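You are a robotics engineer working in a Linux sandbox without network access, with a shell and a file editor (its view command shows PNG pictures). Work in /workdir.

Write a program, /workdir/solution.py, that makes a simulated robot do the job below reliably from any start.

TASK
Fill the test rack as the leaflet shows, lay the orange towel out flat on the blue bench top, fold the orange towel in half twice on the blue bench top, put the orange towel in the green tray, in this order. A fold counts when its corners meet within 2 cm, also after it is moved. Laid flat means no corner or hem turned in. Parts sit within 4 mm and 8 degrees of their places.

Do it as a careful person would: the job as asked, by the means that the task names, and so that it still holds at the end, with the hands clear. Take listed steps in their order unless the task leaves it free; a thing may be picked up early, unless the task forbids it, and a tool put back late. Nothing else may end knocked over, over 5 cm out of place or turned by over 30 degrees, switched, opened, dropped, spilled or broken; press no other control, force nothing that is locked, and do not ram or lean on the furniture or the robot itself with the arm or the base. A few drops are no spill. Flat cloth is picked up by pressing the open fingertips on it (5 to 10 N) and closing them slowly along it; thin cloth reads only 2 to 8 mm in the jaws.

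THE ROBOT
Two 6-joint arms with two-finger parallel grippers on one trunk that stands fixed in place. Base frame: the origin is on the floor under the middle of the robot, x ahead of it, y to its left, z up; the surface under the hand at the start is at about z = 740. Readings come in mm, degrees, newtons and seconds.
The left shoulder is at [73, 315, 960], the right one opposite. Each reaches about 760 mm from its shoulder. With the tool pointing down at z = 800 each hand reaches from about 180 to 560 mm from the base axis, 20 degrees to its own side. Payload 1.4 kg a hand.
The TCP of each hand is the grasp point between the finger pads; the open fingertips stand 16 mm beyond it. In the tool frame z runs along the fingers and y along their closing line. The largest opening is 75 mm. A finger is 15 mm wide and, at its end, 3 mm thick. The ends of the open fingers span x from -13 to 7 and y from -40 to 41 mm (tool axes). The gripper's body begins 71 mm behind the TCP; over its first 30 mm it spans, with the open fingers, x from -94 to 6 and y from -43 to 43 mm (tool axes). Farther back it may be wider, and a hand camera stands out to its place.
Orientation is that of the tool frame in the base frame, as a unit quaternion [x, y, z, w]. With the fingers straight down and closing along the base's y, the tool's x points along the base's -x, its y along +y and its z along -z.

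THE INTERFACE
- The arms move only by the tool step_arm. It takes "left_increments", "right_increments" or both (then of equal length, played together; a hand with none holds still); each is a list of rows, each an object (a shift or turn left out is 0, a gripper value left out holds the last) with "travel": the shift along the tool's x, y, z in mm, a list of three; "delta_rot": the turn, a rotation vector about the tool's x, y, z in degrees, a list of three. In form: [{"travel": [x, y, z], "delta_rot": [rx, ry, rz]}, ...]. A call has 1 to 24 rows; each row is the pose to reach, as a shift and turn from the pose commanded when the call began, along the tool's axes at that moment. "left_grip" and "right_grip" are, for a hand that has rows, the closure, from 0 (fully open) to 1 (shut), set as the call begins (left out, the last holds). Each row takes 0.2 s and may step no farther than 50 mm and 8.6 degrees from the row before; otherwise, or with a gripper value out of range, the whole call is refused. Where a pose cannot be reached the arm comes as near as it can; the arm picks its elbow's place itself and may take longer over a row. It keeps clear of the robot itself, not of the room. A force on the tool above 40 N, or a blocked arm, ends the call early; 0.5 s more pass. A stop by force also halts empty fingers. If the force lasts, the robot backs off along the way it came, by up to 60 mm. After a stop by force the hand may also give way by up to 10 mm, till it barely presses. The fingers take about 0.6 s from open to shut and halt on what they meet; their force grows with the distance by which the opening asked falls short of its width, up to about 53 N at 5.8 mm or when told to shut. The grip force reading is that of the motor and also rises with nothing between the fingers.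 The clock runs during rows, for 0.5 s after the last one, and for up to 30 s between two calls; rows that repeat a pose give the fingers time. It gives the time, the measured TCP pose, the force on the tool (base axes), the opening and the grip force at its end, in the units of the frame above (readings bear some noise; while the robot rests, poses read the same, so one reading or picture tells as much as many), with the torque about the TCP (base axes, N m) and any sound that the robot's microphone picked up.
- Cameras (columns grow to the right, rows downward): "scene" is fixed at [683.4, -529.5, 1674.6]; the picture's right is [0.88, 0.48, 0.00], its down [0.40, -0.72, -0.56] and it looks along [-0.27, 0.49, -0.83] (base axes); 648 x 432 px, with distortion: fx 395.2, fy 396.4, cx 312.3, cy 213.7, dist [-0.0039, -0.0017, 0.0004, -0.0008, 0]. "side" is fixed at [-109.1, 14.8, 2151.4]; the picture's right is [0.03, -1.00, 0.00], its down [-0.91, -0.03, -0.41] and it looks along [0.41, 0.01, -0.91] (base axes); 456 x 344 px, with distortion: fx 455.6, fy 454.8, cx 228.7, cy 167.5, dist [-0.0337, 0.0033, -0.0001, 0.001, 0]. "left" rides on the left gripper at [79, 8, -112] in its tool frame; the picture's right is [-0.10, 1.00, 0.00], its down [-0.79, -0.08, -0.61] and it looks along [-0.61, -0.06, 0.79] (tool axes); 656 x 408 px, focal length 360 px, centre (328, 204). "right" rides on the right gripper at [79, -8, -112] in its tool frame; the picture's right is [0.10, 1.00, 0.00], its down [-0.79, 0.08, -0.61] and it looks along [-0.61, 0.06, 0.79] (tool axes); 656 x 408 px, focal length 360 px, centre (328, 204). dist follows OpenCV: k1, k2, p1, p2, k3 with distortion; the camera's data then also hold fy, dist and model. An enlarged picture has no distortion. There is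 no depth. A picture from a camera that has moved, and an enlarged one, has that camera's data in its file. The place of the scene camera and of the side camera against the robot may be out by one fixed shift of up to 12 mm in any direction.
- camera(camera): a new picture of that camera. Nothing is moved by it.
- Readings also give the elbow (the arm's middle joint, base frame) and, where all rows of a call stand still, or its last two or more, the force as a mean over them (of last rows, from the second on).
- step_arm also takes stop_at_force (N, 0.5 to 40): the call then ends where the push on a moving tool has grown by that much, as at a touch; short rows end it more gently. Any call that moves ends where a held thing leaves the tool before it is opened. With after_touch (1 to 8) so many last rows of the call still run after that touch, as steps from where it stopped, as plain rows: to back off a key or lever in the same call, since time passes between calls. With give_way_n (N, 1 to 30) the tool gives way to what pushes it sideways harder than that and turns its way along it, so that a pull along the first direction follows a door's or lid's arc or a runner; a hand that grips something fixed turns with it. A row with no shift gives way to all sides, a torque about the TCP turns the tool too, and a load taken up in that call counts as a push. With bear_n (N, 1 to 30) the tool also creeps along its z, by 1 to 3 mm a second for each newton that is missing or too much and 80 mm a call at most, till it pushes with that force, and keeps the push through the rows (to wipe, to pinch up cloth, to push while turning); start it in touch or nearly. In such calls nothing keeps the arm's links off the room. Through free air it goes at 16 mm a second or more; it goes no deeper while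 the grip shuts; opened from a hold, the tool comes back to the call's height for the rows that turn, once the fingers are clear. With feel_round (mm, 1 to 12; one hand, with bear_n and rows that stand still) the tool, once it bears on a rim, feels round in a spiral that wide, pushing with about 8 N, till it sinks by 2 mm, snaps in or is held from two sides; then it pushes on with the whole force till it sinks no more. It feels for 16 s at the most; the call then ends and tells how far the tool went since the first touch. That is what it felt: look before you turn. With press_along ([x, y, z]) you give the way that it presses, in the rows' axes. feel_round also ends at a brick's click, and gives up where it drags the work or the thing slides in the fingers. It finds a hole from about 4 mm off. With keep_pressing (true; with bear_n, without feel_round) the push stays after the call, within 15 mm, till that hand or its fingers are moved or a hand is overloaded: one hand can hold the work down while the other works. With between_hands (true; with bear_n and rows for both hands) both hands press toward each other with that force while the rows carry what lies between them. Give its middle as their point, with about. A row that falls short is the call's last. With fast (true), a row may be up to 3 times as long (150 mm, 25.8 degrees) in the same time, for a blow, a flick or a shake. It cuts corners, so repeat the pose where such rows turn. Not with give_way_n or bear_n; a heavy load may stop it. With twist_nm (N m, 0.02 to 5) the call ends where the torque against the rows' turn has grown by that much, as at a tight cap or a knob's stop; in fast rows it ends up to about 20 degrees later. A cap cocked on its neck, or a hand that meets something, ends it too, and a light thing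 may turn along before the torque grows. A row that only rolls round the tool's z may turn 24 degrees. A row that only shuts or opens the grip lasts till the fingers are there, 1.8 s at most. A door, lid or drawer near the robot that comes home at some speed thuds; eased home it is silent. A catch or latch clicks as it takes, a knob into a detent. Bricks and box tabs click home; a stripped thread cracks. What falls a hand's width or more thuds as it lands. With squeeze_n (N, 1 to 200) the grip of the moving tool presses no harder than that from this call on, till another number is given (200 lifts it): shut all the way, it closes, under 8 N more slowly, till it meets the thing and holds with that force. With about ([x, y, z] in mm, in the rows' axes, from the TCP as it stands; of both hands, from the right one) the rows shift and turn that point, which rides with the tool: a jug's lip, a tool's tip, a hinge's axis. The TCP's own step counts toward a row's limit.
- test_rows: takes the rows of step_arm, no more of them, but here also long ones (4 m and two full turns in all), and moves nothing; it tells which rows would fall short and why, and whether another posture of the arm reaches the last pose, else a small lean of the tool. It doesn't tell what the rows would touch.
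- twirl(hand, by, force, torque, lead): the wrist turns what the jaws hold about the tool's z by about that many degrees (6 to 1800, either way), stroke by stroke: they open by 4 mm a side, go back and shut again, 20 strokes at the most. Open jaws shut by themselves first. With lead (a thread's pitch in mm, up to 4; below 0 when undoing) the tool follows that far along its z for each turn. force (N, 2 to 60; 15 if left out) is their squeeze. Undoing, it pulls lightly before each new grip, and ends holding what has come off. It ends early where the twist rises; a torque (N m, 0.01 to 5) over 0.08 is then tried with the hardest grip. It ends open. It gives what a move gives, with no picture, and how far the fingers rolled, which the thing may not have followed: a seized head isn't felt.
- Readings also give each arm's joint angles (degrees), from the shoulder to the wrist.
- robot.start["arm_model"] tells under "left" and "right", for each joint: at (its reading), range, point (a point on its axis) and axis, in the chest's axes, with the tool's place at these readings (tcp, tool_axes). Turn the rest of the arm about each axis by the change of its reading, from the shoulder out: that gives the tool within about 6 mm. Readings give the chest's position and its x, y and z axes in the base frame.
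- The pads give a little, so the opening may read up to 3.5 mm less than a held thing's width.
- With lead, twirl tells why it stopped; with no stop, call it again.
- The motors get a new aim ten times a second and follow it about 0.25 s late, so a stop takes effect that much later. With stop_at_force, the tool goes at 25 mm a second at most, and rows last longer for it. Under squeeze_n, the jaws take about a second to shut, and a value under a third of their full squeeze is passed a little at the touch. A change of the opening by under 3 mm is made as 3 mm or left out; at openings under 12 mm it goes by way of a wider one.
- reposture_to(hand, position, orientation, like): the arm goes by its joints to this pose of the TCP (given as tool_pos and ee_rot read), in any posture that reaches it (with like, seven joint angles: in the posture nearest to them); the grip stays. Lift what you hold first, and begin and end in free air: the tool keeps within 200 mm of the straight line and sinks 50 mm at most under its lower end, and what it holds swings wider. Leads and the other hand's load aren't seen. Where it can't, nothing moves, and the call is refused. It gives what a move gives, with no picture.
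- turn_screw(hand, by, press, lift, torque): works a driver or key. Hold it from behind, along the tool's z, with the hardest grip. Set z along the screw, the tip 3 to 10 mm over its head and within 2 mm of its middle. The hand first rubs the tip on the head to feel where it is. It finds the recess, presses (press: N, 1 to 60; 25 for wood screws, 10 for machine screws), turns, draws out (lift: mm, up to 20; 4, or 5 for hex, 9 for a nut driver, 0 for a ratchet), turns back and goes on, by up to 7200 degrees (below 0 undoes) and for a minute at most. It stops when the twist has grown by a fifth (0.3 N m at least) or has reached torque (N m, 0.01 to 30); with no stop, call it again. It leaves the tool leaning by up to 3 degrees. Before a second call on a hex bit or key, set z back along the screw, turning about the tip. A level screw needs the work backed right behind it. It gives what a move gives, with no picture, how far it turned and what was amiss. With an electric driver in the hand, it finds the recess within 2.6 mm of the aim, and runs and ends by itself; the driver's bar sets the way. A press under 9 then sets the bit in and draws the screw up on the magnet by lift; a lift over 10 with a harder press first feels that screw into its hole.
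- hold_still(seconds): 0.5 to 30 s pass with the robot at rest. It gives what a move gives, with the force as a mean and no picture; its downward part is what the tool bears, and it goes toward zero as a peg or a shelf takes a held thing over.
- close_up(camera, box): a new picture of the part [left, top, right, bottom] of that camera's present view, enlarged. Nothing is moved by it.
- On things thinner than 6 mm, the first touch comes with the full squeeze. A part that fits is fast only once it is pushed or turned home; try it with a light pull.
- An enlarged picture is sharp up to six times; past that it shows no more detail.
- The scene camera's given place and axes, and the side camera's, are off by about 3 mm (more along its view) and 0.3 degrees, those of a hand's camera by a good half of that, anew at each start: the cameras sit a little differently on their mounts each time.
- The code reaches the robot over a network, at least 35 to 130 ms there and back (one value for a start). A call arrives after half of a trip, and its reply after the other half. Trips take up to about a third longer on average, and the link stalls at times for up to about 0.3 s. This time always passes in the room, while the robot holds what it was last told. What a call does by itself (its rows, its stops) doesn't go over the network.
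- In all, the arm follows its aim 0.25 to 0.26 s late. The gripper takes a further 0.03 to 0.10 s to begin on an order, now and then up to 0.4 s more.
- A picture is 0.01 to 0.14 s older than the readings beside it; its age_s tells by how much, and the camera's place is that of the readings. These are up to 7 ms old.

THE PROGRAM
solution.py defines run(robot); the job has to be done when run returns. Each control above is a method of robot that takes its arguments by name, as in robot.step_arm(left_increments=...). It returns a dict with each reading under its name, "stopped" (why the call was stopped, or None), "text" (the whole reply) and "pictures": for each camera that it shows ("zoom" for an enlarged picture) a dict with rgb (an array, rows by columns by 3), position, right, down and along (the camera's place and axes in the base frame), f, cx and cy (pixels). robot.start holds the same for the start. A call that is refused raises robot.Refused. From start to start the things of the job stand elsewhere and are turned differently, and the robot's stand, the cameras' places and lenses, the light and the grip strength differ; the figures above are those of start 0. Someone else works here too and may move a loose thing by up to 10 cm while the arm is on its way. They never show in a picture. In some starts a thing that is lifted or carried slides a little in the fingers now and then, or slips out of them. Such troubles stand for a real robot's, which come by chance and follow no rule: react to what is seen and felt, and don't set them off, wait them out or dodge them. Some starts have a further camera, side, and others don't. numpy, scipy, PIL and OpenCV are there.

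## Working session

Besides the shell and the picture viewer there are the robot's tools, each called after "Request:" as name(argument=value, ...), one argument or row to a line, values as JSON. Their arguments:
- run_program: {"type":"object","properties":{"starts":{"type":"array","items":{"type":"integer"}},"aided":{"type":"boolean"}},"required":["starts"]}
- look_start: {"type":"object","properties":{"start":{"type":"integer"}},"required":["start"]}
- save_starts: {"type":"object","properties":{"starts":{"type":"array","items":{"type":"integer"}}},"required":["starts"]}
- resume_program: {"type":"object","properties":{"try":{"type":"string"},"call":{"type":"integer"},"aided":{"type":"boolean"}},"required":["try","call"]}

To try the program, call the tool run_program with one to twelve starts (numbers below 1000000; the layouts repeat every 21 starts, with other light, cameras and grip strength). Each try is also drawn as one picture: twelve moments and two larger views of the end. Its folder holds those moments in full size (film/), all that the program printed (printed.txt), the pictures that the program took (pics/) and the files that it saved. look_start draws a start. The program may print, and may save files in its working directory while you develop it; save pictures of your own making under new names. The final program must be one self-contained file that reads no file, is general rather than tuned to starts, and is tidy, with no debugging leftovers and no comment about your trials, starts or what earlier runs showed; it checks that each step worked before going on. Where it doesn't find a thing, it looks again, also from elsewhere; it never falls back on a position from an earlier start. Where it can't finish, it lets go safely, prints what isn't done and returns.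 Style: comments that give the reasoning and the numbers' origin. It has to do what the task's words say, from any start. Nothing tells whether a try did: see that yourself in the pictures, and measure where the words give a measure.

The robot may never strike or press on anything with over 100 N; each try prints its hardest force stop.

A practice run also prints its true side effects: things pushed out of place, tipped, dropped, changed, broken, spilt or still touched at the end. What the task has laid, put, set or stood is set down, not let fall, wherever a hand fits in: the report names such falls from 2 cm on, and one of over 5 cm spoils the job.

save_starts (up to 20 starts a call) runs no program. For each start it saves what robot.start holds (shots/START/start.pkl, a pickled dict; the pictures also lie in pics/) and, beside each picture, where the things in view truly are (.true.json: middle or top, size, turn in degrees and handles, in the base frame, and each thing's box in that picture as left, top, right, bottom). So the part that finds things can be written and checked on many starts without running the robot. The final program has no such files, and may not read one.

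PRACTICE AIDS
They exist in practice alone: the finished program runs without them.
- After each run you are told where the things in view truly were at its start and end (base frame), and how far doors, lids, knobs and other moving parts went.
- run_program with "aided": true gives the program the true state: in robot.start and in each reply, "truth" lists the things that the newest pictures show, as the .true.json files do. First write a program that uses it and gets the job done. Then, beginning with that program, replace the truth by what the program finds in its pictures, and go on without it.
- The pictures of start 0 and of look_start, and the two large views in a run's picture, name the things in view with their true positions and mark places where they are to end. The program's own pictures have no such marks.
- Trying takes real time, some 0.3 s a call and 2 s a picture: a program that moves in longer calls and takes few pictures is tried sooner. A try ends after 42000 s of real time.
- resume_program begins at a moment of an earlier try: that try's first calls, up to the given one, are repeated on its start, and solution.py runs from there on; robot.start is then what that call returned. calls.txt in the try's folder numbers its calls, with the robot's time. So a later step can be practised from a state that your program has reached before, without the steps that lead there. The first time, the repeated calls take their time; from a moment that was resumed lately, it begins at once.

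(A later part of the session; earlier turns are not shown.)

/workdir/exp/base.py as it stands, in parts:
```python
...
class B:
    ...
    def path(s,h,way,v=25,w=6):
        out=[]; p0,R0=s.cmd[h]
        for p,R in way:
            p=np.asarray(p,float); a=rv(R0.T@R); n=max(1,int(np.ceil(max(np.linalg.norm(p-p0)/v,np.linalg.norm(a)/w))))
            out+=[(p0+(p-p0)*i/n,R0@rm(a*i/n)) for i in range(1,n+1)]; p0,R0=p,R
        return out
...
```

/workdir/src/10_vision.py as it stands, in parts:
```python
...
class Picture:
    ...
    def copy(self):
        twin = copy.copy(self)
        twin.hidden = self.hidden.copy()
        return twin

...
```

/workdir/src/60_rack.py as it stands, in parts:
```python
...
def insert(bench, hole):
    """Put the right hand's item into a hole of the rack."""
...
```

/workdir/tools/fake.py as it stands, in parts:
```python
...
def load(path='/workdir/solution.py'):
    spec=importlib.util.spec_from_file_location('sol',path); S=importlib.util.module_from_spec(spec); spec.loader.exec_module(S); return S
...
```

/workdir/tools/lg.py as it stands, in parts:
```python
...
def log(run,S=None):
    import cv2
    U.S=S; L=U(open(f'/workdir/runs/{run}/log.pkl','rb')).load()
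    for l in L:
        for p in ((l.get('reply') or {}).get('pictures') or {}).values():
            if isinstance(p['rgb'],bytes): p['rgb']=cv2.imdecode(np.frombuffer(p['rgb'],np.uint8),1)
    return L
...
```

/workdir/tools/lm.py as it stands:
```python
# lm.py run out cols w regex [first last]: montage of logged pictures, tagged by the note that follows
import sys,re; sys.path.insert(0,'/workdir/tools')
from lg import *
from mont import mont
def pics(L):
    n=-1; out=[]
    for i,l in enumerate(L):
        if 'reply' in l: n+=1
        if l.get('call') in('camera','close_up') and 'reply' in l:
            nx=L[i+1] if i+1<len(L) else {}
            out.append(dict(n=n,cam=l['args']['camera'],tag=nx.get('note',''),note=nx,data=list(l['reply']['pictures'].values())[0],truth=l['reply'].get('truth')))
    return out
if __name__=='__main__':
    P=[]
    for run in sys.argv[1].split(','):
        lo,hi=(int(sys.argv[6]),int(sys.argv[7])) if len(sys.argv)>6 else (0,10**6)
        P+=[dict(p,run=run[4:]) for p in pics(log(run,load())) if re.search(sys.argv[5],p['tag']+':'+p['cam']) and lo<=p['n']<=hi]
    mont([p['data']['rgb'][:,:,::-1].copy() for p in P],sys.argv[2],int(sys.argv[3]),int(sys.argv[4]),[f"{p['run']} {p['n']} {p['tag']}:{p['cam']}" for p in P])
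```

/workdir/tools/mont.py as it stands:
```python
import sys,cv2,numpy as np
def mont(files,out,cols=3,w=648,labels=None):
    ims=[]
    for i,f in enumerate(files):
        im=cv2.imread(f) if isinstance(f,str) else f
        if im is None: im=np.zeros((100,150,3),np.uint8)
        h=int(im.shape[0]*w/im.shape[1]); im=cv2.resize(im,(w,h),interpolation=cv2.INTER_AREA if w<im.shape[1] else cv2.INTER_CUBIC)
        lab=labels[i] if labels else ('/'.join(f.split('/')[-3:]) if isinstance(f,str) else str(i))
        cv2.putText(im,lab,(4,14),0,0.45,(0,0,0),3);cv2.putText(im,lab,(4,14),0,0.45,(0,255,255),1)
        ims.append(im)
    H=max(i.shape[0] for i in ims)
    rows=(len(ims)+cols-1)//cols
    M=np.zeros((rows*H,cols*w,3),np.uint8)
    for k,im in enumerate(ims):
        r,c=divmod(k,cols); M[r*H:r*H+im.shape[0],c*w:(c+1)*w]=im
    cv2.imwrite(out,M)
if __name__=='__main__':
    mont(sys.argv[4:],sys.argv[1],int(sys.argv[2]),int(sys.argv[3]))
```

View /workdir/v/p.png

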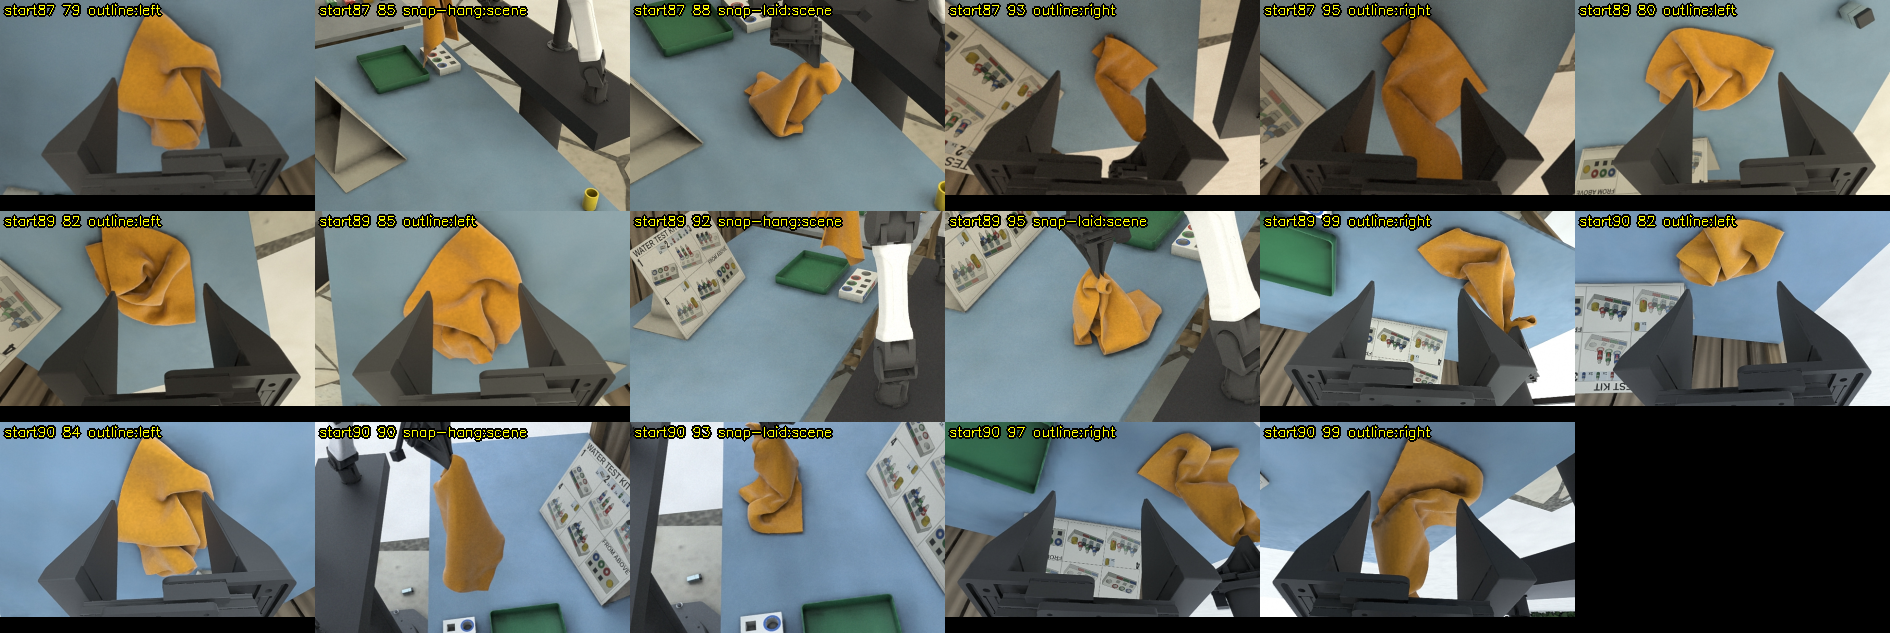

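```bash
cd /workdir; ls runs/015_start63 | head -30; f=$(ls runs/015_start63/solution.py 2>/dev/null); [ -n "$f" ] && awk '/^def hang|^def draw_out|^def open_up|^def lay_flat|^def drape/{p=1} /^def (let_go|open_hem|put_down)/{p=0} p' $f; for s in 63 64 65 67 68 69 70; do echo "== $s"; awk '/OPEN/{n++} n==1' runs/015_start$s/say.txt | grep -E 'snap|pinch |tips|lay|RECT' | head -14| cut -c1-200; done
```

```text
calls.txt
cp266.pkl
film
film.png
log.pkl
pics
printed.txt
say.txt
solution.py
def hang(bench, ends, way, length):
    """Lift the towel, which reaches `length` below the hands, clear of the
    bench, at the place from where it will be drawn along `way` to the `ends`."""
    high = BENCH_Z + length + 45
    start = {hand: (at_height(pose[0] - (length + 30) * way, high), pose[1]) for hand, pose in ends.items()}
    risen = {hand: blend(bench.rig.arms[hand].goal, pose, 0.4) for hand, pose in start.items()}
    carry(bench, {hand: (at_height(pose[0], high - 40), pose[1]) for hand, pose in risen.items()}, start, free=False)
    check_pinch(bench.rig, ends)


def draw_out(bench, ends, way, length):
    """Lower the hanging towel and draw it along `way`, so that it trails behind the hands."""
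    def station(back, z):
        return {hand: (at_height(pose[0] - back * way, z), pose[1]) for hand, pose in ends.items()}

    snap("hang")  # DEV
    carry(bench, station(length + 30, BENCH_Z + length + 25), station(25, next(iter(ends.values()))[0][2] + 20), ends,
          step=25, free=False)
    check_pinch(bench.rig, ends)
    snap("laid")  # DEV


def open_up(bench, place, outline):
    """Take hold of the two corners of a long side.

    Hung by any point, its lowest point is a corner.  Stretched between that
    point and that corner, it hangs in two flaps that end in the corners next to it."""
    rig, left, right = bench.rig, bench.rig.arms["left"], bench.rig.arms["right"]
    bench.park("right")
    tips = outline.tips()[:3]
    if not tips:
        raise Trouble("no corner of the towel shows")
    pinch_corner(bench, "left", outline, min(tips, key=lambda tip: tip[0] - tip[1]))
    length = norm(TOWEL) - 25
    ends = {"left": held_at(place + [-20, length - 110, 0], 25, -30)}
    hang(bench, ends, Y, length)
    draw_out(bench, ends, Y, length)
    outline = see_towel(bench, ["right"])
    pinch_corner(bench, "right", outline, outline.border[norm(outline.border - ends["left"][0][:2]).argmax()])
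    gap = norm(fingertips_of(left.goal) - fingertips_of(right.goal))
    middle = place + [TOWEL[0] / 2 - 20, 35, 0]
    hang(bench, abreast(middle, gap - 15, 25, 60), X, 220)
    gap = tighten(bench, norm(TOWEL) - 40)
    draw_out(bench, abreast(middle, gap, 25, 60), X, 220)
    let_go(bench, ["right"])
    # Only the upper flap's corner will do; the upper flap would hang over the other's hem.
    outline, held = see_towel(bench, ["right"]), fingertips_of(left.pose)[:2]
    tips = [tip for tip in outline.tips() if tip[0] < held[0] - 70 and abs(norm(tip - held) - TOWEL[1] + 40) < 70]
    shares = [outline.hem_share(tip, held, 50) for tip in tips]
    say("tips", [(tip, round(norm(tip - held)), round(outline.hem_share(tip, held, 50), 2)) for tip in outline.tips()])  # DEV
    if max(shares, default=0) < 0.75:
        raise Trouble("no long hem of the towel lies open")
    pinch_corner(bench, "right", outline, tips[np.argmax(shares)])


def lay_flat(bench, place, way):
    """Lay the towel by the corners of a long side, which end up ahead on the way."""
    middle, length, yaw = place + (TOWEL[0] / 2 - 35) * way, TOWEL[0] - 25, -45 * way[0]
    hang(bench, abreast(middle, TOWEL[1] - 110, 20, yaw), way, length)
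    gap = tighten(bench, TOWEL[1] - 20)
    RELEASE(bench, middle, gap, yaw, way, length)


== 63
[276 504s] pinch left corner 3 34 inset 34 open 56 in -57 yaw -57 lean 8 w 8.6 True
[279 510s] snap hang [[394, -116, 1008], [435, -162, 856], [306, -66, 968], [370, -117, 1212]] 0.15 w [4.2, 74.8] wall 1605
[282 521s] snap laid [[393, 228, 743], [422, -15, 744], [340, 197, 743], [348, 370, 754]] 0.56 w [4.2, 74.8] wall 1685
[291 537s] pinch right corner 1 5 inset 34 open 56 in 105 yaw 105 lean 0 w 3.6 True
[296 545s] snap hang [[288, 164, 785], [262, -158, 991], [282, 29, 811], [270, 330, 986]] 0.17 w [4.2, 2.5] wall 1878
[298 550s] snap laid [[338, 172, 743], [506, -153, 763], [348, 31, 743], [525, 327, 774]] 0.55 w [4.2, 2.5] wall 1918
[304 558s] tips [(array([ 544., -132.]), 402, np.float64(0.96)), (array([534., 316.]), 47, np.float64(1.0)), (array([342., 178.]), 208, np.float64(1.0)), (array([352.,  36.]), 293, np.float64(1.0)), (
[309 569s] pinch right corner 2 5 inset 34 open 56 in 4 yaw 4 lean 8 w 4.6 True
[312 575s] snap hang [[640, 197, 800], [609, -134, 804], [550, -115, 1013], [537, 211, 995]] 0.17 w [4.2, 4.6] wall 2114
[315 583s] snap laid [[538, 236, 748], [544, -144, 743], [285, -112, 777], [272, 212, 763]] 0.8 w [4.2, 4.4] wall 2173
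[331 613s] snap flat [[546, 235, 748], [551, -142, 744], [282, -128, 747], [274, 237, 743]] 0.9 w [75.0, 60.5] wall 2293
[331 613s] RECT flat [414.4  52.6] 2 [280.1 393.7] area 0.912 fill 0.899 gaps [19, 9, 18, 12] lines 64 sure 1.0 true [377 365 269 272 448 469] 0.9
== 64
[279 569s] pinch left corner 3 36 inset 34 open 56 in -58 yaw -48 lean 40 w 6.2 True
[282 575s] snap hang [[473, -112, 1004], [504, -174, 828], [487, -74, 921], [473, -109, 1214]] 0.16 w [6.0, 75.0] wall 1724
[286 588s] snap laid [[483, 203, 743], [492, -26, 746], [500, 138, 743], [477, 371, 766]] 0.48 w [6.0, 75.0] wall 1816
[295 607s] pinch right corner 1 4 inset 34 open 56 in 109 yaw 109 lean 16 w 3.2 True
[302 619s] snap hang [[378, 144, 796], [351, -174, 1012], [364, 22, 831], [362, 285, 989]] 0.18 w [6.0, 3.2] wall 2094
[304 624s] snap laid [[435, 161, 743], [585, -164, 785], [436, 18, 743], [603, 277, 766]] 0.49 w [6.0, 3.2] wall 2135
[310 632s] tips [(array([620., 298.]), 15, np.float64(1.0)), (array([ 652., -112.]), 401, np.float64(1.0)), (array([436., 180.]), 204, np.float64(1.0)), (array([438.,  32.]), 307, np.float64(1.0))]
[315 644s] pinch right corner 2 5 inset 34 open 56 in 8 yaw 8 lean 16 w 4.4 True
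[318 650s] snap hang [[700, 222, 812], [697, -147, 808], [631, -125, 1009], [666, 169, 1007]] 0.19 w [5.8, 4.4] wall 2390
[321 658s] snap laid [[593, 210, 744], [628, -157, 743], [374, -125, 780], [404, 169, 753]] 0.77 w [5.8, 4.4] wall 2462
[337 688s] snap flat [[593, 210, 744], [629, -157, 743], [369, -133, 761], [388, 160, 743]] 0.81 w [74.8, 74.6] wall 2549
[337 688s] RECT flat [515.5  30.3] -2 [277.7 365.7] area 0.809 fill 0.866 gaps [20, 23, 33, 20] lines 461 sure 1.0 true [368 294 261 211 410 398] 0.81
== 65
[281 578s] pinch left corner 3 37 inset 34 open 56 in -47 yaw -47 lean 0 w 3.6 True
[283 584s] snap hang [[376, 81, 980], [363, -26, 844], [450, 97, 957], [336, 75, 1169]] 0.14 w [3.6, 75.2] wall 1750
[286 594s] snap laid [[298, 374, 743], [449, 134, 744], [392, 302, 743], [324, 568, 766]] 0.51 w [3.6, 75.2] wall 1816
[295 613s] pinch right corner 1 10 inset 34 open 56 in 105 yaw 95 lean 40 w 3.2 True
[301 623s] snap hang [[253, 299, 783], [259, -11, 1008], [255, 177, 825], [248, 490, 960]] 0.19 w [3.6, 3.2] wall 2050
[303 628s] snap laid [[316, 301, 743], [501, -8, 787], [345, 178, 743], [497, 487, 761]] 0.55 w [3.6, 3.2] wall 2094
[311 639s] tips [(array([576.,  50.]), 383, np.float64(0.84)), (array([316., 318.]), 224, np.float64(1.0)), (array([502., 480.]), 53, np.float64(1.0)), (array([346., 190.]), 289, np.float64(1.0)), (ar
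[316 650s] pinch right corner 2 7 inset 34 open 56 in 2 yaw 22 lean 32 w 4.4 True
[319 656s] snap hang [[577, 372, 767], [563, -9, 795], [537, 27, 1007], [523, 367, 988]] 0.14 w [3.6, 4.0] wall 2301
[322 664s] snap laid [[529, 393, 744], [516, -4, 744], [278, 37, 774], [252, 370, 745]] 0.86 w [3.6, 4.0] wall 2370
[337 693s] snap flat [[530, 393, 744], [521, -4, 745], [252, 26, 745], [255, 384, 743]] 0.95 w [74.8, 60.0] wall 2443
[337 693s] RECT flat [391.6 197.6] 0 [286.2 402.9] area 0.953 fill 0.898 gaps [25, 15, 11, 18] lines 17 sure 1.0 true [397 358 270 275 460 470] 0.95
[343 707s] pinch left corner 0 6 inset 34 open 56 in -137 yaw 43 lean 0 w 4.4 True
[349 722s] pinch right corner 1 6 inset 34 open 56 in 141 yaw -19 lean 32 w 3.6 True
== 67
[254 486s] pinch left corner 3 34 inset 34 open 56 in -61 yaw -61 lean 0 w 4.3 True
[256 492s] snap hang [[429, -66, 998], [424, -119, 859], [432, -18, 959], [403, -14, 1165]] 0.16 w [3.8, 75.1] wall 1476
[259 502s] snap laid [[447, 225, 750], [460, 46, 744], [413, 239, 743], [381, 472, 755]] 0.5 w [3.8, 75.1] wall 1561
[271 529s] pinch right corner 1 8 inset 34 open 56 in 105 yaw 105 lean 24 w 56.2 False
[276 540s] pinch right corner 1 12 inset 42 open 56 in 104 yaw 104 lean 32 w 3.5 True
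[282 550s] snap hang [[299, 201, 782], [293, -99, 1016], [312, 71, 826], [284, 375, 969]] 0.18 w [3.8, 3.2] wall 1916
[284 555s] snap laid [[372, 208, 748], [536, -94, 790], [394, 68, 743], [560, 372, 758]] 0.54 w [3.8, 3.2] wall 1959
[290 563s] tips [(array([592., -84.]), 404, np.float64(0.92)), (array([396.,  76.]), 295, np.float64(1.0)), (array([578., 370.]), 53, np.float64(1.0)), (array([376., 222.]), 210, np.float64(1.0))]
[295 574s] pinch right corner 2 4 inset 34 open 56 in 7 yaw 7 lean 16 w 4.3 True
[298 580s] snap hang [[667, 261, 797], [690, -79, 821], [582, -64, 1009], [595, 269, 969]] 0.18 w [3.8, 4.3] wall 2143
[301 588s] snap laid [[553, 295, 748], [573, -97, 743], [321, -63, 780], [333, 284, 745]] 0.77 w [3.8, 4.3] wall 2219
[312 606s] snap flat [[553, 295, 748], [575, -96, 743], [313, -68, 762], [339, 293, 743]] 0.82 w [75.1, 60.2] wall 2277
[312 606s] RECT flat [441. 100.] 0 [255. 389.] area 0.812 fill 0.889 gaps [28, 19, 19, 3] lines 820 sure 0.99 true [391 362 264 214 435 454] 0.82
[317 619s] pinch left corner 0 7 inset 34 open 56 in -129 yaw 51 lean 0 w 4.6 True
== 68
[281 558s] pinch left corner 3 34 inset 34 open 56 in -63 yaw -63 lean 0 w 5.0 True
[284 565s] snap hang [[378, -47, 1023], [446, -143, 863], [312, -95, 963], [395, -111, 1209]] 0.15 w [4.0, 75.0] wall 1741
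[287 576s] snap laid [[397, 269, 743], [460, 10, 746], [384, 167, 743], [378, 353, 753]] 0.34 w [4.0, 75.0] wall 1817
[302 604s] pinch right corner 1 5 inset 34 open 56 in 127 yaw 117 lean 16 w 6.3 True
[307 613s] snap hang [[290, 163, 783], [264, -151, 1005], [267, -22, 889], [230, 296, 959]] 0.17 w [4.0, 6.1] wall 2157
[309 618s] snap laid [[334, 173, 743], [511, -149, 781], [422, -23, 743], [474, 281, 758]] 0.49 w [4.0, 5.9] wall 2204
[315 625s] tips [(array([ 542., -144.]), 406, np.float64(0.38)), (array([424., -12.]), 291, np.float64(1.0)), (array([338., 184.]), 200, np.float64(1.0)), (array([518., 292.]), 30, np.float64(1.0)), (
[320 636s] pinch right corner 2 5 inset 34 open 56 in 22 yaw 22 lean 8 w 6.7 True
[323 642s] snap hang [[586, 15, 849], [542, -130, 876], [550, -131, 1011], [553, 204, 966]] 0.2 w [3.8, 6.7] wall 2415
[326 649s] snap laid [[437, 2, 746], [401, -197, 743], [289, -126, 801], [283, 209, 743]] 0.38 w [4.0, 6.7] wall 2486
[337 669s] snap flat [[437, 2, 745], [403, -198, 743], [272, -128, 755], [291, 227, 748]] 0.43 w [75.0, 74.8] wall 2534
[337 669s] RECT flat [337.8  13.7] 9 [176.  431.4] area 0.425 fill 0.608 gaps [79, 56, 73, 31] lines 1395 sure 1.0 true [202 355 149 268 210 439] 0.43
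[343 684s] pinch left corner 3 5 inset 34 open 56 in -81 yaw 89 lean 0 w 2.7 True
[348 696s] pinch right corner 1 79 inset 34 open 56 in 171 yaw -9 lean 0 w 6.9 True
== 69
[300 556s] pinch left corner 3 32 inset 34 open 56 in -56 yaw -56 lean 0 w 7.0 True
[302 561s] snap hang [[455, -116, 1001], [450, -169, 868], [379, -64, 966], [427, -117, 1201]] 0.13 w [5.2, 75.0] wall 1746
[305 572s] snap laid [[428, 199, 743], [558, 26, 747], [379, 95, 744], [398, 423, 746]] 0.4 w [4.4, 75.0] wall 1830
[326 614s] snap flat [[426, 152, 758], [562, 5, 747], [378, 84, 745], [356, 312, 743]] 0.34 w [75.0, 75.0] wall 2026
[326 614s] RECT flat [459.7 162.2] 9 [178.8 331.7] area 0.342 fill 0.626 gaps [100, 8, 93, 16] lines 2027 sure 1.0 true [200 229 200 175  84 369] 0.34
== 70
[290 533s] pinch left corner 3 37 inset 34 open 56 in -48 yaw -48 lean 0 w 7.0 True
[292 539s] snap hang [[433, -4, 999], [465, -114, 844], [358, -20, 941], [422, -53, 1201]] 0.13 w [5.0, 74.8] wall 1557
[295 549s] snap laid [[383, 272, 743], [534, 54, 743], [387, 219, 743], [417, 430, 757]] 0.46 w [4.4, 74.8] wall 1685
[305 572s] pinch right corner 1 2 inset 34 open 56 in 126 yaw 96 lean 40 w 6.4 True
[310 580s] snap hang [[314, 210, 779], [315, -103, 984], [308, 75, 833], [308, 370, 947]] 0.18 w [4.0, 6.4] wall 2161
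[312 585s] snap laid [[369, 213, 743], [564, -99, 761], [411, 65, 747], [550, 366, 743]] 0.52 w [4.0, 6.4] wall 2203
[318 592s] tips [(array([616., -74.]), 390, np.float64(0.84)), (array([550., 368.]), 58, np.float64(1.0)), (array([374., 222.]), 214, np.float64(1.0)), (array([416.,  70.]), 286, np.float64(1.0))]
[323 604s] pinch right corner 2 5 inset 34 open 56 in 4 yaw 4 lean 16 w 4.2 True
[325 607s] snap hang [[685, 244, 789], [675, -101, 824], [597, -77, 1011], [627, 268, 965]] 0.19 w [3.8, 4.2] wall 2389
[328 615s] snap laid [[578, 288, 747], [570, -109, 743], [332, -70, 775], [387, 269, 750]] 0.79 w [3.8, 4.2] wall 2463
[340 636s] snap flat [[583, 289, 747], [573, -108, 743], [318, -72, 746], [384, 282, 749]] 0.86 w [74.8, 59.8] wall 2526
[340 636s] RECT flat [455.9  97.6] -3 [269.6 397.6] area 0.854 fill 0.866 gaps [23, 51, 16, 11] lines 612 sure 1.0 true [397 360 257 199 447 433] 0.86
[346 649s] pinch left corner 0 3 inset 34 open 56 in -133 yaw 47 lean 8 w 55.6 False
[351 663s] pinch left corner 0 2 inset 42 open 56 in -130 yaw 50 lean 8 w 6.4 True
```

```bash
cd /workdir; for s in 84 87 93 100 104; do ls -l --time-style=full-iso runs/016_start$s/{say.txt,film.png} | awk '{print $7,$9}'; tail -2 runs/016_start$s/say.txt | grep -o 'wall [0-9]*'; done; grep -h snap runs/012_start0/say.txt runs/013_start2/say.txt | cut -c1-30,120-200 | head -12; for s in 87 93 96 97 100; do echo "== $s"; awk '/FOLD1/{n++} /OPEN/{n=0} n>=1' runs/016_start$s/say.txt | grep -vE 'press|CHECK' | cut -c1-250; done
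```

```text
00:00:00.000000000 runs/016_start84/film.png
23:59:28.258778582 runs/016_start84/say.txt
wall 3642
00:00:00.000000000 runs/016_start87/film.png
00:25:35.028015322 runs/016_start87/say.txt
wall 5210
00:00:00.000000000 runs/016_start93/film.png
23:59:04.266777570 runs/016_start93/say.txt
00:00:00.000000000 runs/016_start100/film.png
00:34:33.141372801 runs/016_start100/say.txt
wall 5702
00:00:00.000000000 runs/016_start104/film.png
23:01:13.722680947 runs/016_start104/say.txt
== 87
[267 536s] FOLD1 25
[270 542s] hem left [247.5 288.5] [520.5 286.5] spot [373.9 268. ] true [[520, 290, 751], [518, -107, 743], [253, -98, 761], [247, 288, 744]]
[273 550s] hem right [242.7 -88. ] [ 518.5 -102.5] spot [371.6 -76.1] true [[520, 290, 751], [518, -107, 743], [253, -98, 761], [247, 288, 744]]
[276 558s]   closed [('left', 4.0, 59.4), ('right', 4.0, 59.6)]
[280 560s] snap took [[505, 290, 752], [503, -105, 743], [270, -104, 746], [275, 293, 745]] 0.91 w [4.0, 3.8] wall 4070
[282 564s] snap hang [[263, 293, 754], [232, -93, 744], [226, -102, 778], [233, 289, 781]] 0.15 w [4.0, 3.8] wall 4115
[284 568s] snap laid [[302, 297, 743], [294, -100, 751], [315, -101, 752], [325, 294, 751]] 0.5 w [4.0, 3.8] wall 4158
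[296 592s] snap fold1 [[301, 297, 743], [292, -100, 751], [314, -101, 751], [324, 293, 751]] 0.52 w [74.5, 56.5] wall 4265
[296 592s] RECT fold1 [361.  99.] 0 [163. 403.] area 0.55 true [397  22 394  24] 0.52 pairs [[-23, 4], [-22, 1], [9, 397], [10, 394]]
[302 609s] FOLD2 0 56
[305 618s] strip [376.4  98.7 740. ] [125.2 417. ] spot [376.4  98.7 740. ] true [[301, 297, 743], [292, -100, 751], [314, -101, 751], [324, 293, 751]]
[308 627s]   closed [('left', 10.5, 35.5)]
[311 629s] snap took [[310, 285, 743], [293, -82, 750], [316, -79, 753], [332, 275, 750]] 0.47 w [9.0, 74.5] wall 4488
[313 633s] snap hang [[326, 251, 743], [312, 234, 743], [310, 223, 764], [345, 277, 761]] 0.1 w [9.0, 74.5] wall 4556
[315 638s] snap laid [[325, 146, 743], [313, 138, 743], [306, 102, 743], [343, 136, 758]] 0.27 w [9.0, 74.5] wall 4640
[325 652s] snap fold2 [[325, 146, 743], [313, 138, 743], [306, 103, 743], [343, 136, 758]] 0.29 w [74.8, 74.5] wall 4728
[325 652s] RECT fold2 [374.1  30.3] -10 [169.3 219.5] area 0.312 true [14 35 51 25] 0.29 pairs [[-18, 10], [7, 35], [12, 8], [37, 33]]
[329 659s] MOVE 15 56
[332 667s] packet [397.  36. 740.] [127.8 220.5] spot [387.  -50.3 740. ]
[334 675s]   closed [('right', 11.0, 39.7)]
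[337 676s] snap took [[330, 136, 744], [318, 129, 743], [310, 94, 743], [350, 121, 759]] 0.27 w [74.8, 10.5] wall 4908
[340 683s] snap hang [[455, -100, 761], [441, -114, 759], [422, -133, 774], [459, -74, 787]] 0.1 w [74.8, 9.5] wall 5023
[342 687s] snap laid [[425, -199, 747], [412, -207, 747], [397, -235, 747], [434, -213, 765]] 0.26 w [74.8, 9.5] wall 5126
[350 698s] snap tray [[425, -199, 747], [411, -207, 747], [397, -235, 747], [434, -213, 765]] 0.29 w [74.8, 74.5] wall 5210
[350 698s] RECT tray [ 472.2 -316.7] -6 [172.3 237.6] area 0.319 true [16 31 46 24] 0.29 pairs [[-9, 14], [14, 28], [14, 8], [37, 22]]
== 93
[238 482s] FOLD1 15
[241 489s] hem left [333. 291.] [600.5 270.5] spot [454.8 256. ] true [[603, 275, 750], [592, -110, 744], [318, -105, 743], [336, 293, 743]]
[244 497s] hem right [ 315.5 -102.5] [ 590.5 -106.5] spot [443.4 -80. ] true [[603, 275, 750], [592, -110, 744], [318, -105, 743], [336, 293, 743]]
[246 504s]   closed [('left', 4.1, 51.1), ('right', 4.0, 51.6)]
[250 506s] snap took [[591, 282, 750], [576, -115, 744], [344, -105, 744], [361, 290, 743]] 0.9 w [4.0, 3.9] wall 3153
[252 510s] snap hang [[318, 290, 753], [292, -102, 746], [273, -104, 779], [285, 283, 781]] 0.19 w [4.0, 3.9] wall 3195
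[254 513s] snap laid [[348, 289, 743], [343, -106, 743], [365, -111, 751], [373, 286, 750]] 0.49 w [3.9, 3.9] wall 3241
[266 536s] snap fold1 [[347, 288, 743], [342, -106, 743], [365, -111, 751], [371, 285, 750]] 0.51 w [74.7, 55.7] wall 3310
[266 536s] RECT fold1 [406.5  83.9] -2 [157.  406.7] area 0.537 true [394  24 396  25] 0.51 pairs [[-24, 3], [-23, 5], [5, 394], [6, 396]]
[271 551s] FOLD2 15 70
[274 559s] strip [430.3  86.4 740. ] [140.8 420.4] spot [415.5  88.4 740. ] true [[347, 288, 743], [342, -106, 743], [365, -111, 751], [371, 285, 750]]
[276 567s]   closed [('left', 8.6, 37.9)]
[279 569s] snap took [[353, 268, 743], [343, -93, 743], [361, -81, 749], [377, 263, 750]] 0.45 w [8.4, 74.7] wall 3442
[281 573s] snap hang [[350, 291, 758], [382, 263, 743], [365, 257, 766], [361, 312, 770]] 0.08 w [8.2, 74.7] wall 3477
[283 578s] snap laid [[354, 170, 743], [404, 167, 743], [344, 133, 743], [367, 167, 760]] 0.26 w [8.2, 74.7] wall 3533
[291 590s] snap fold2 [[354, 170, 743], [404, 167, 743], [344, 133, 743], [367, 167, 761]] 0.28 w [74.7, 74.7] wall 3573
[291 590s] RECT fold2 [410.9  69.7] -5 [158.6 233.3] area 0.296 true [50 68 44 22] 0.28 pairs [[-13, 3], [60, 34], [-50, 3], [23, 34]]
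== 96
[205 400s] FOLD1 25
[208 406s] hem left [297.5 274.5] [566.5 284.5] spot [422.9 256. ] true [[307, 277, 758], [306, -107, 743], [578, -114, 745], [571, 283, 743]]
[211 414s] hem right [ 304.7 -102. ] [ 578.5 -106.5] spot [432. -80.] true [[307, 277, 758], [306, -107, 743], [578, -114, 745], [571, 283, 743]]
[214 422s]   closed [('left', 4.1, 50.2), ('right', 4.1, 50.7)]
[218 424s] snap took [[325, 282, 745], [333, -113, 743], [565, -112, 745], [556, 285, 743]] 0.91 w [4.1, 4.1] wall 2925
[220 428s] snap hang [[288, 286, 785], [282, -107, 777], [309, -110, 746], [312, 282, 750]] 0.15 w [4.1, 4.1] wall 3008
[222 432s] snap laid [[380, 284, 750], [380, -110, 750], [355, -113, 743], [357, 284, 743]] 0.5 w [4.1, 4.1] wall 3055
[234 455s] snap fold1 [[379, 284, 750], [379, -110, 750], [354, -113, 743], [356, 284, 743]] 0.53 w [74.5, 55.9] wall 3124
[234 455s] RECT fold1 [416.5  87.2] -2 [166.9 401.1] area 0.556 true [394  26 397  24] 0.53 pairs [[23, 0], [25, 3], [0, 394], [2, 397]]
[239 470s] FOLD2 15 70
[242 478s] strip [434.2  86.5 740. ] [148.7 408.6] spot [419.3  87.6 740. ] true [[379, 284, 750], [379, -110, 750], [354, -113, 743], [356, 284, 743]]
[245 488s]   closed [('left', 8.6, 40.0)]
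[248 490s] snap took [[377, 257, 750], [373, -81, 750], [349, -88, 743], [355, 260, 743]] 0.46 w [8.4, 74.8] wall 3277
[250 494s] snap hang [[360, 313, 777], [381, 277, 769], [371, 302, 743], [346, 300, 767]] 0.09 w [8.4, 74.8] wall 3312
[252 498s] snap laid [[357, 163, 754], [362, 121, 743], [370, 177, 744], [340, 166, 743]] 0.27 w [8.1, 74.8] wall 3363
[264 520s] snap fold2 [[357, 164, 754], [362, 121, 743], [370, 177, 744], [340, 166, 743]] 0.29 w [75.1, 74.8] wall 3424
[264 520s] RECT fold2 [415.   65.3] -1 [160.8 225. ] area 0.297 true [44 56 31 20] 0.29 pairs [[17, -2], [-8, -56], [-5, 43], [-30, -11]]
[269 529s] MOVE 15 56
[272 538s] packet [435.   80.8 740. ] [146.3 236. ] spot [440.6  -8.4 740. ]
[274 545s]   closed [('right', 10.3, 37.6)]
[277 547s] snap took [[358, 145, 755], [364, 106, 743], [369, 162, 744], [340, 149, 743]] 0.26 w [75.1, 8.4] wall 3551
[280 554s] snap hang [[528, -85, 795], [540, -135, 790], [541, -93, 759], [524, -104, 776]] 0.1 w [75.1, 8.4] wall 3640
[282 558s] snap laid [[500, -235, 760], [501, -265, 747], [509, -212, 749], [486, -233, 747]] 0.25 w [75.1, 8.4] wall 3712
[290 570s] snap tray [[500, -235, 760], [501, -265, 747], [510, -212, 749], [486, -233, 747]] 0.28 w [75.1, 75.1] wall 3768
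[290 570s] RECT tray [ 572.6 -319.1] 1 [169.2 221.7] area 0.306 true [32 53 31 19] 0.28 pairs [[14, -2], [-9, -53], [-1, 30], [-24, -21]]
== 97
[152 324s] FOLD1 15
[155 333s] hem left [257.5 436.5] [528.5 428.5] spot [382.4 412. ] true [[530, 429, 745], [508, 31, 743], [231, 59, 743], [260, 437, 743]]
[158 342s] hem right [228.7  66. ] [504.   38.7] spot [358.4  73.9] true [[530, 429, 745], [508, 31, 743], [231, 59, 743], [260, 437, 743]]
[161 351s]   closed [('left', 3.6, 59.0), ('right', 4.4, 53.5)]
[165 353s] snap took [[520, 429, 745], [489, 32, 743], [255, 52, 743], [294, 445, 743]] 0.9 w [3.6, 4.0] wall 2010
[167 357s] snap hang [[257, 442, 749], [265, 45, 743], [232, 42, 773], [224, 437, 781]] 0.2 w [3.6, 4.0] wall 2097
[169 361s] snap laid [[298, 445, 743], [360, 59, 743], [311, 49, 752], [327, 441, 749]] 0.47 w [3.6, 4.0] wall 2176
[181 388s] snap fold1 [[297, 445, 743], [360, 59, 743], [309, 49, 754], [326, 441, 749]] 0.48 w [74.8, 55.6] wall 2283
[181 388s] RECT fold1 [361. 242.] 0 [155. 409.] area 0.498 true [391  53 392  29] 0.48 pairs [[-29, 4], [51, 10], [-63, 386], [17, 392]]
== 100
[322 674s] FOLD1 25
[325 681s] hem left [253.5 268.5] [525.  270.5] spot [379.4 244. ] true [[263, -115, 761], [258, 270, 748], [529, 272, 744], [523, -125, 747]]
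[328 689s] hem right [ 252.7 -108. ] [ 526.5 -116.5] spot [380.3 -90. ] true [[263, -115, 761], [258, 270, 748], [529, 272, 744], [523, -125, 747]]
[331 697s]   closed [('left', 4.3, 44.1), ('right', 3.9, 59.6)]
[335 699s] snap took [[279, -120, 747], [286, 275, 750], [516, 272, 744], [511, -124, 746]] 0.9 w [4.3, 3.9] wall 4660
[337 703s] snap hang [[218, -114, 780], [222, 270, 785], [246, 274, 750], [241, -115, 748]] 0.17 w [4.3, 3.9] wall 4720
[339 706s] snap laid [[315, -115, 752], [329, 278, 750], [304, 281, 743], [290, -116, 743]] 0.51 w [4.3, 3.9] wall 4768
[351 731s] snap fold1 [[314, -116, 752], [327, 277, 751], [303, 280, 743], [290, -116, 743]] 0.54 w [74.9, 55.8] wall 4860
[351 731s] RECT fold1 [361.3  80. ] -2 [171.2 399.8] area 0.567 true [393  25 396  25] 0.54 pairs [[24, 0], [24, -3], [-13, -393], [-13, -396]]
[353 735s] FOLD2 15 70
[356 744s] strip [371.1  78.5 740. ] [149.6 402.1] spot [356.1  79.1 740. ] true [[314, -116, 752], [327, 277, 751], [303, 280, 743], [290, -116, 743]]
[359 753s]   closed [('left', 9.4, 38.5)]
[362 756s] snap took [[312, -88, 751], [316, 242, 751], [292, 246, 743], [289, -94, 743]] 0.46 w [9.4, 74.9] wall 5069
[364 760s] snap hang [[318, 193, 779], [319, 245, 772], [290, 225, 766], [330, 227, 748]] 0.09 w [9.4, 74.9] wall 5139
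[366 764s] snap laid [[307, 59, 743], [313, 106, 754], [282, 102, 743], [324, 109, 743]] 0.27 w [9.4, 74.9] wall 5221
[376 779s] snap fold2 [[307, 59, 743], [313, 107, 753], [282, 102, 743], [324, 109, 743]] 0.29 w [74.9, 74.9] wall 5291
[376 779s] RECT fold2 [363.   1.] 0 [167. 219.] area 0.312 true [49 32 42 52] 0.29 pairs [[-17, -50], [31, 5], [-6, -48], [42, 7]]
[380 786s] MOVE 30 70
[383 795s] packet [387.  13. 740.] [123. 227.] spot [387.  -71.7 740. ]
[385 802s]   closed [('right', 10.5, 38.6)]
[388 804s] snap took [[309, 56, 743], [318, 99, 755], [285, 99, 743], [327, 105, 743]] 0.27 w [74.9, 10.5] wall 5440
[391 811s] snap hang [[412, -127, 794], [418, -89, 792], [395, -115, 781], [422, -99, 766]] 0.1 w [74.9, 10.5] wall 5546
[393 815s] snap laid [[408, -247, 747], [423, -216, 761], [393, -217, 747], [422, -207, 750]] 0.27 w [74.9, 10.5] wall 5623
[403 831s] snap tray [[408, -248, 747], [423, -217, 761], [393, -218, 747], [422, -207, 750]] 0.29 w [74.9, 74.9] wall 5702
[403 831s] RECT tray [ 469.6 -318.8] -1 [167.2 229.7] area 0.315 true [37 33 31 43] 0.29 pairs [[-14, -41], [30, 1], [-15, -31], [29, 11]]grep: runs/012_start0/say.txt: No such file or directory
grep: runs/013_start2/say.txt: No such file or directory
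```

```bash
cd /workdir; python3 - <<'EOF'
import sys; sys.path.insert(0,'tools')
from lm import *
S=load(); ims=[];lab=[]
for s,lo in ((87,267),(93,238),(96,205),(100,322)):
    P=[p for p in pics(log(f'016_start{s}',S)) if p['n']>lo and re.search('pinched|snap-(hang|laid)|peek',p['tag'])]
    print(s,[(p['n'],p['tag']) for p in P])
    P=[p for p in P if p['tag']!='pinched' or p['cam']=='left'][:10]
    ims+=[p['data']['rgb'][:,:,::-1].copy() for p in P]; lab+=[f"{s} {p['n']} {p['tag']}" for p in P]
    for k in range(10-len(P)): ims.append(np.zeros((400,600,3),np.uint8)); lab.append('')
mont(ims,'v/p.png',5,390,lab)
EOF
```

```text
87 [(278, 'pinched'), (279, 'pinched'), (282, 'snap-hang'), (284, 'snap-laid'), (298, 'peek-fold1'), (302, 'peek-fold1'), (310, 'pinched'), (313, 'snap-hang'), (315, 'snap-laid'), (327, 'peek-fold2'), (329, 'peek-fold2'), (336, 'pinched'), (340, 'snap-hang'), (342, 'snap-laid'), (352, 'peek-tray'), (354, 'peek-tray')]
93 [(248, 'pinched'), (249, 'pinched'), (252, 'snap-hang'), (254, 'snap-laid'), (268, 'peek-fold1'), (271, 'peek-fold1'), (278, 'pinched'), (281, 'snap-hang'), (283, 'snap-laid'), (294, 'peek-fold2'), (296, 'peek-fold2')]
96 [(216, 'pinched'), (217, 'pinched'), (220, 'snap-hang'), (222, 'snap-laid'), (236, 'peek-fold1'), (239, 'peek-fold1'), (247, 'pinched'), (250, 'snap-hang'), (252, 'snap-laid'), (267, 'peek-fold2'), (269, 'peek-fold2'), (276, 'pinched'), (280, 'snap-hang'), (282, 'snap-laid'), (292, 'peek-tray'), (294, 'peek-tray')]
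100 [(333, 'pinched'), (334, 'pinched'), (337, 'snap-hang'), (339, 'snap-laid'), (353, 'peek-fold1'), (361, 'pinched'), (364, 'snap-hang'), (366, 'snap-laid'), (378, 'peek-fold2'), (380, 'peek-fold2'), (387, 'pinched'), (391, 'snap-hang'), (393, 'snap-laid'), (405, 'peek-tray'), (407, 'peek-tray')]
```

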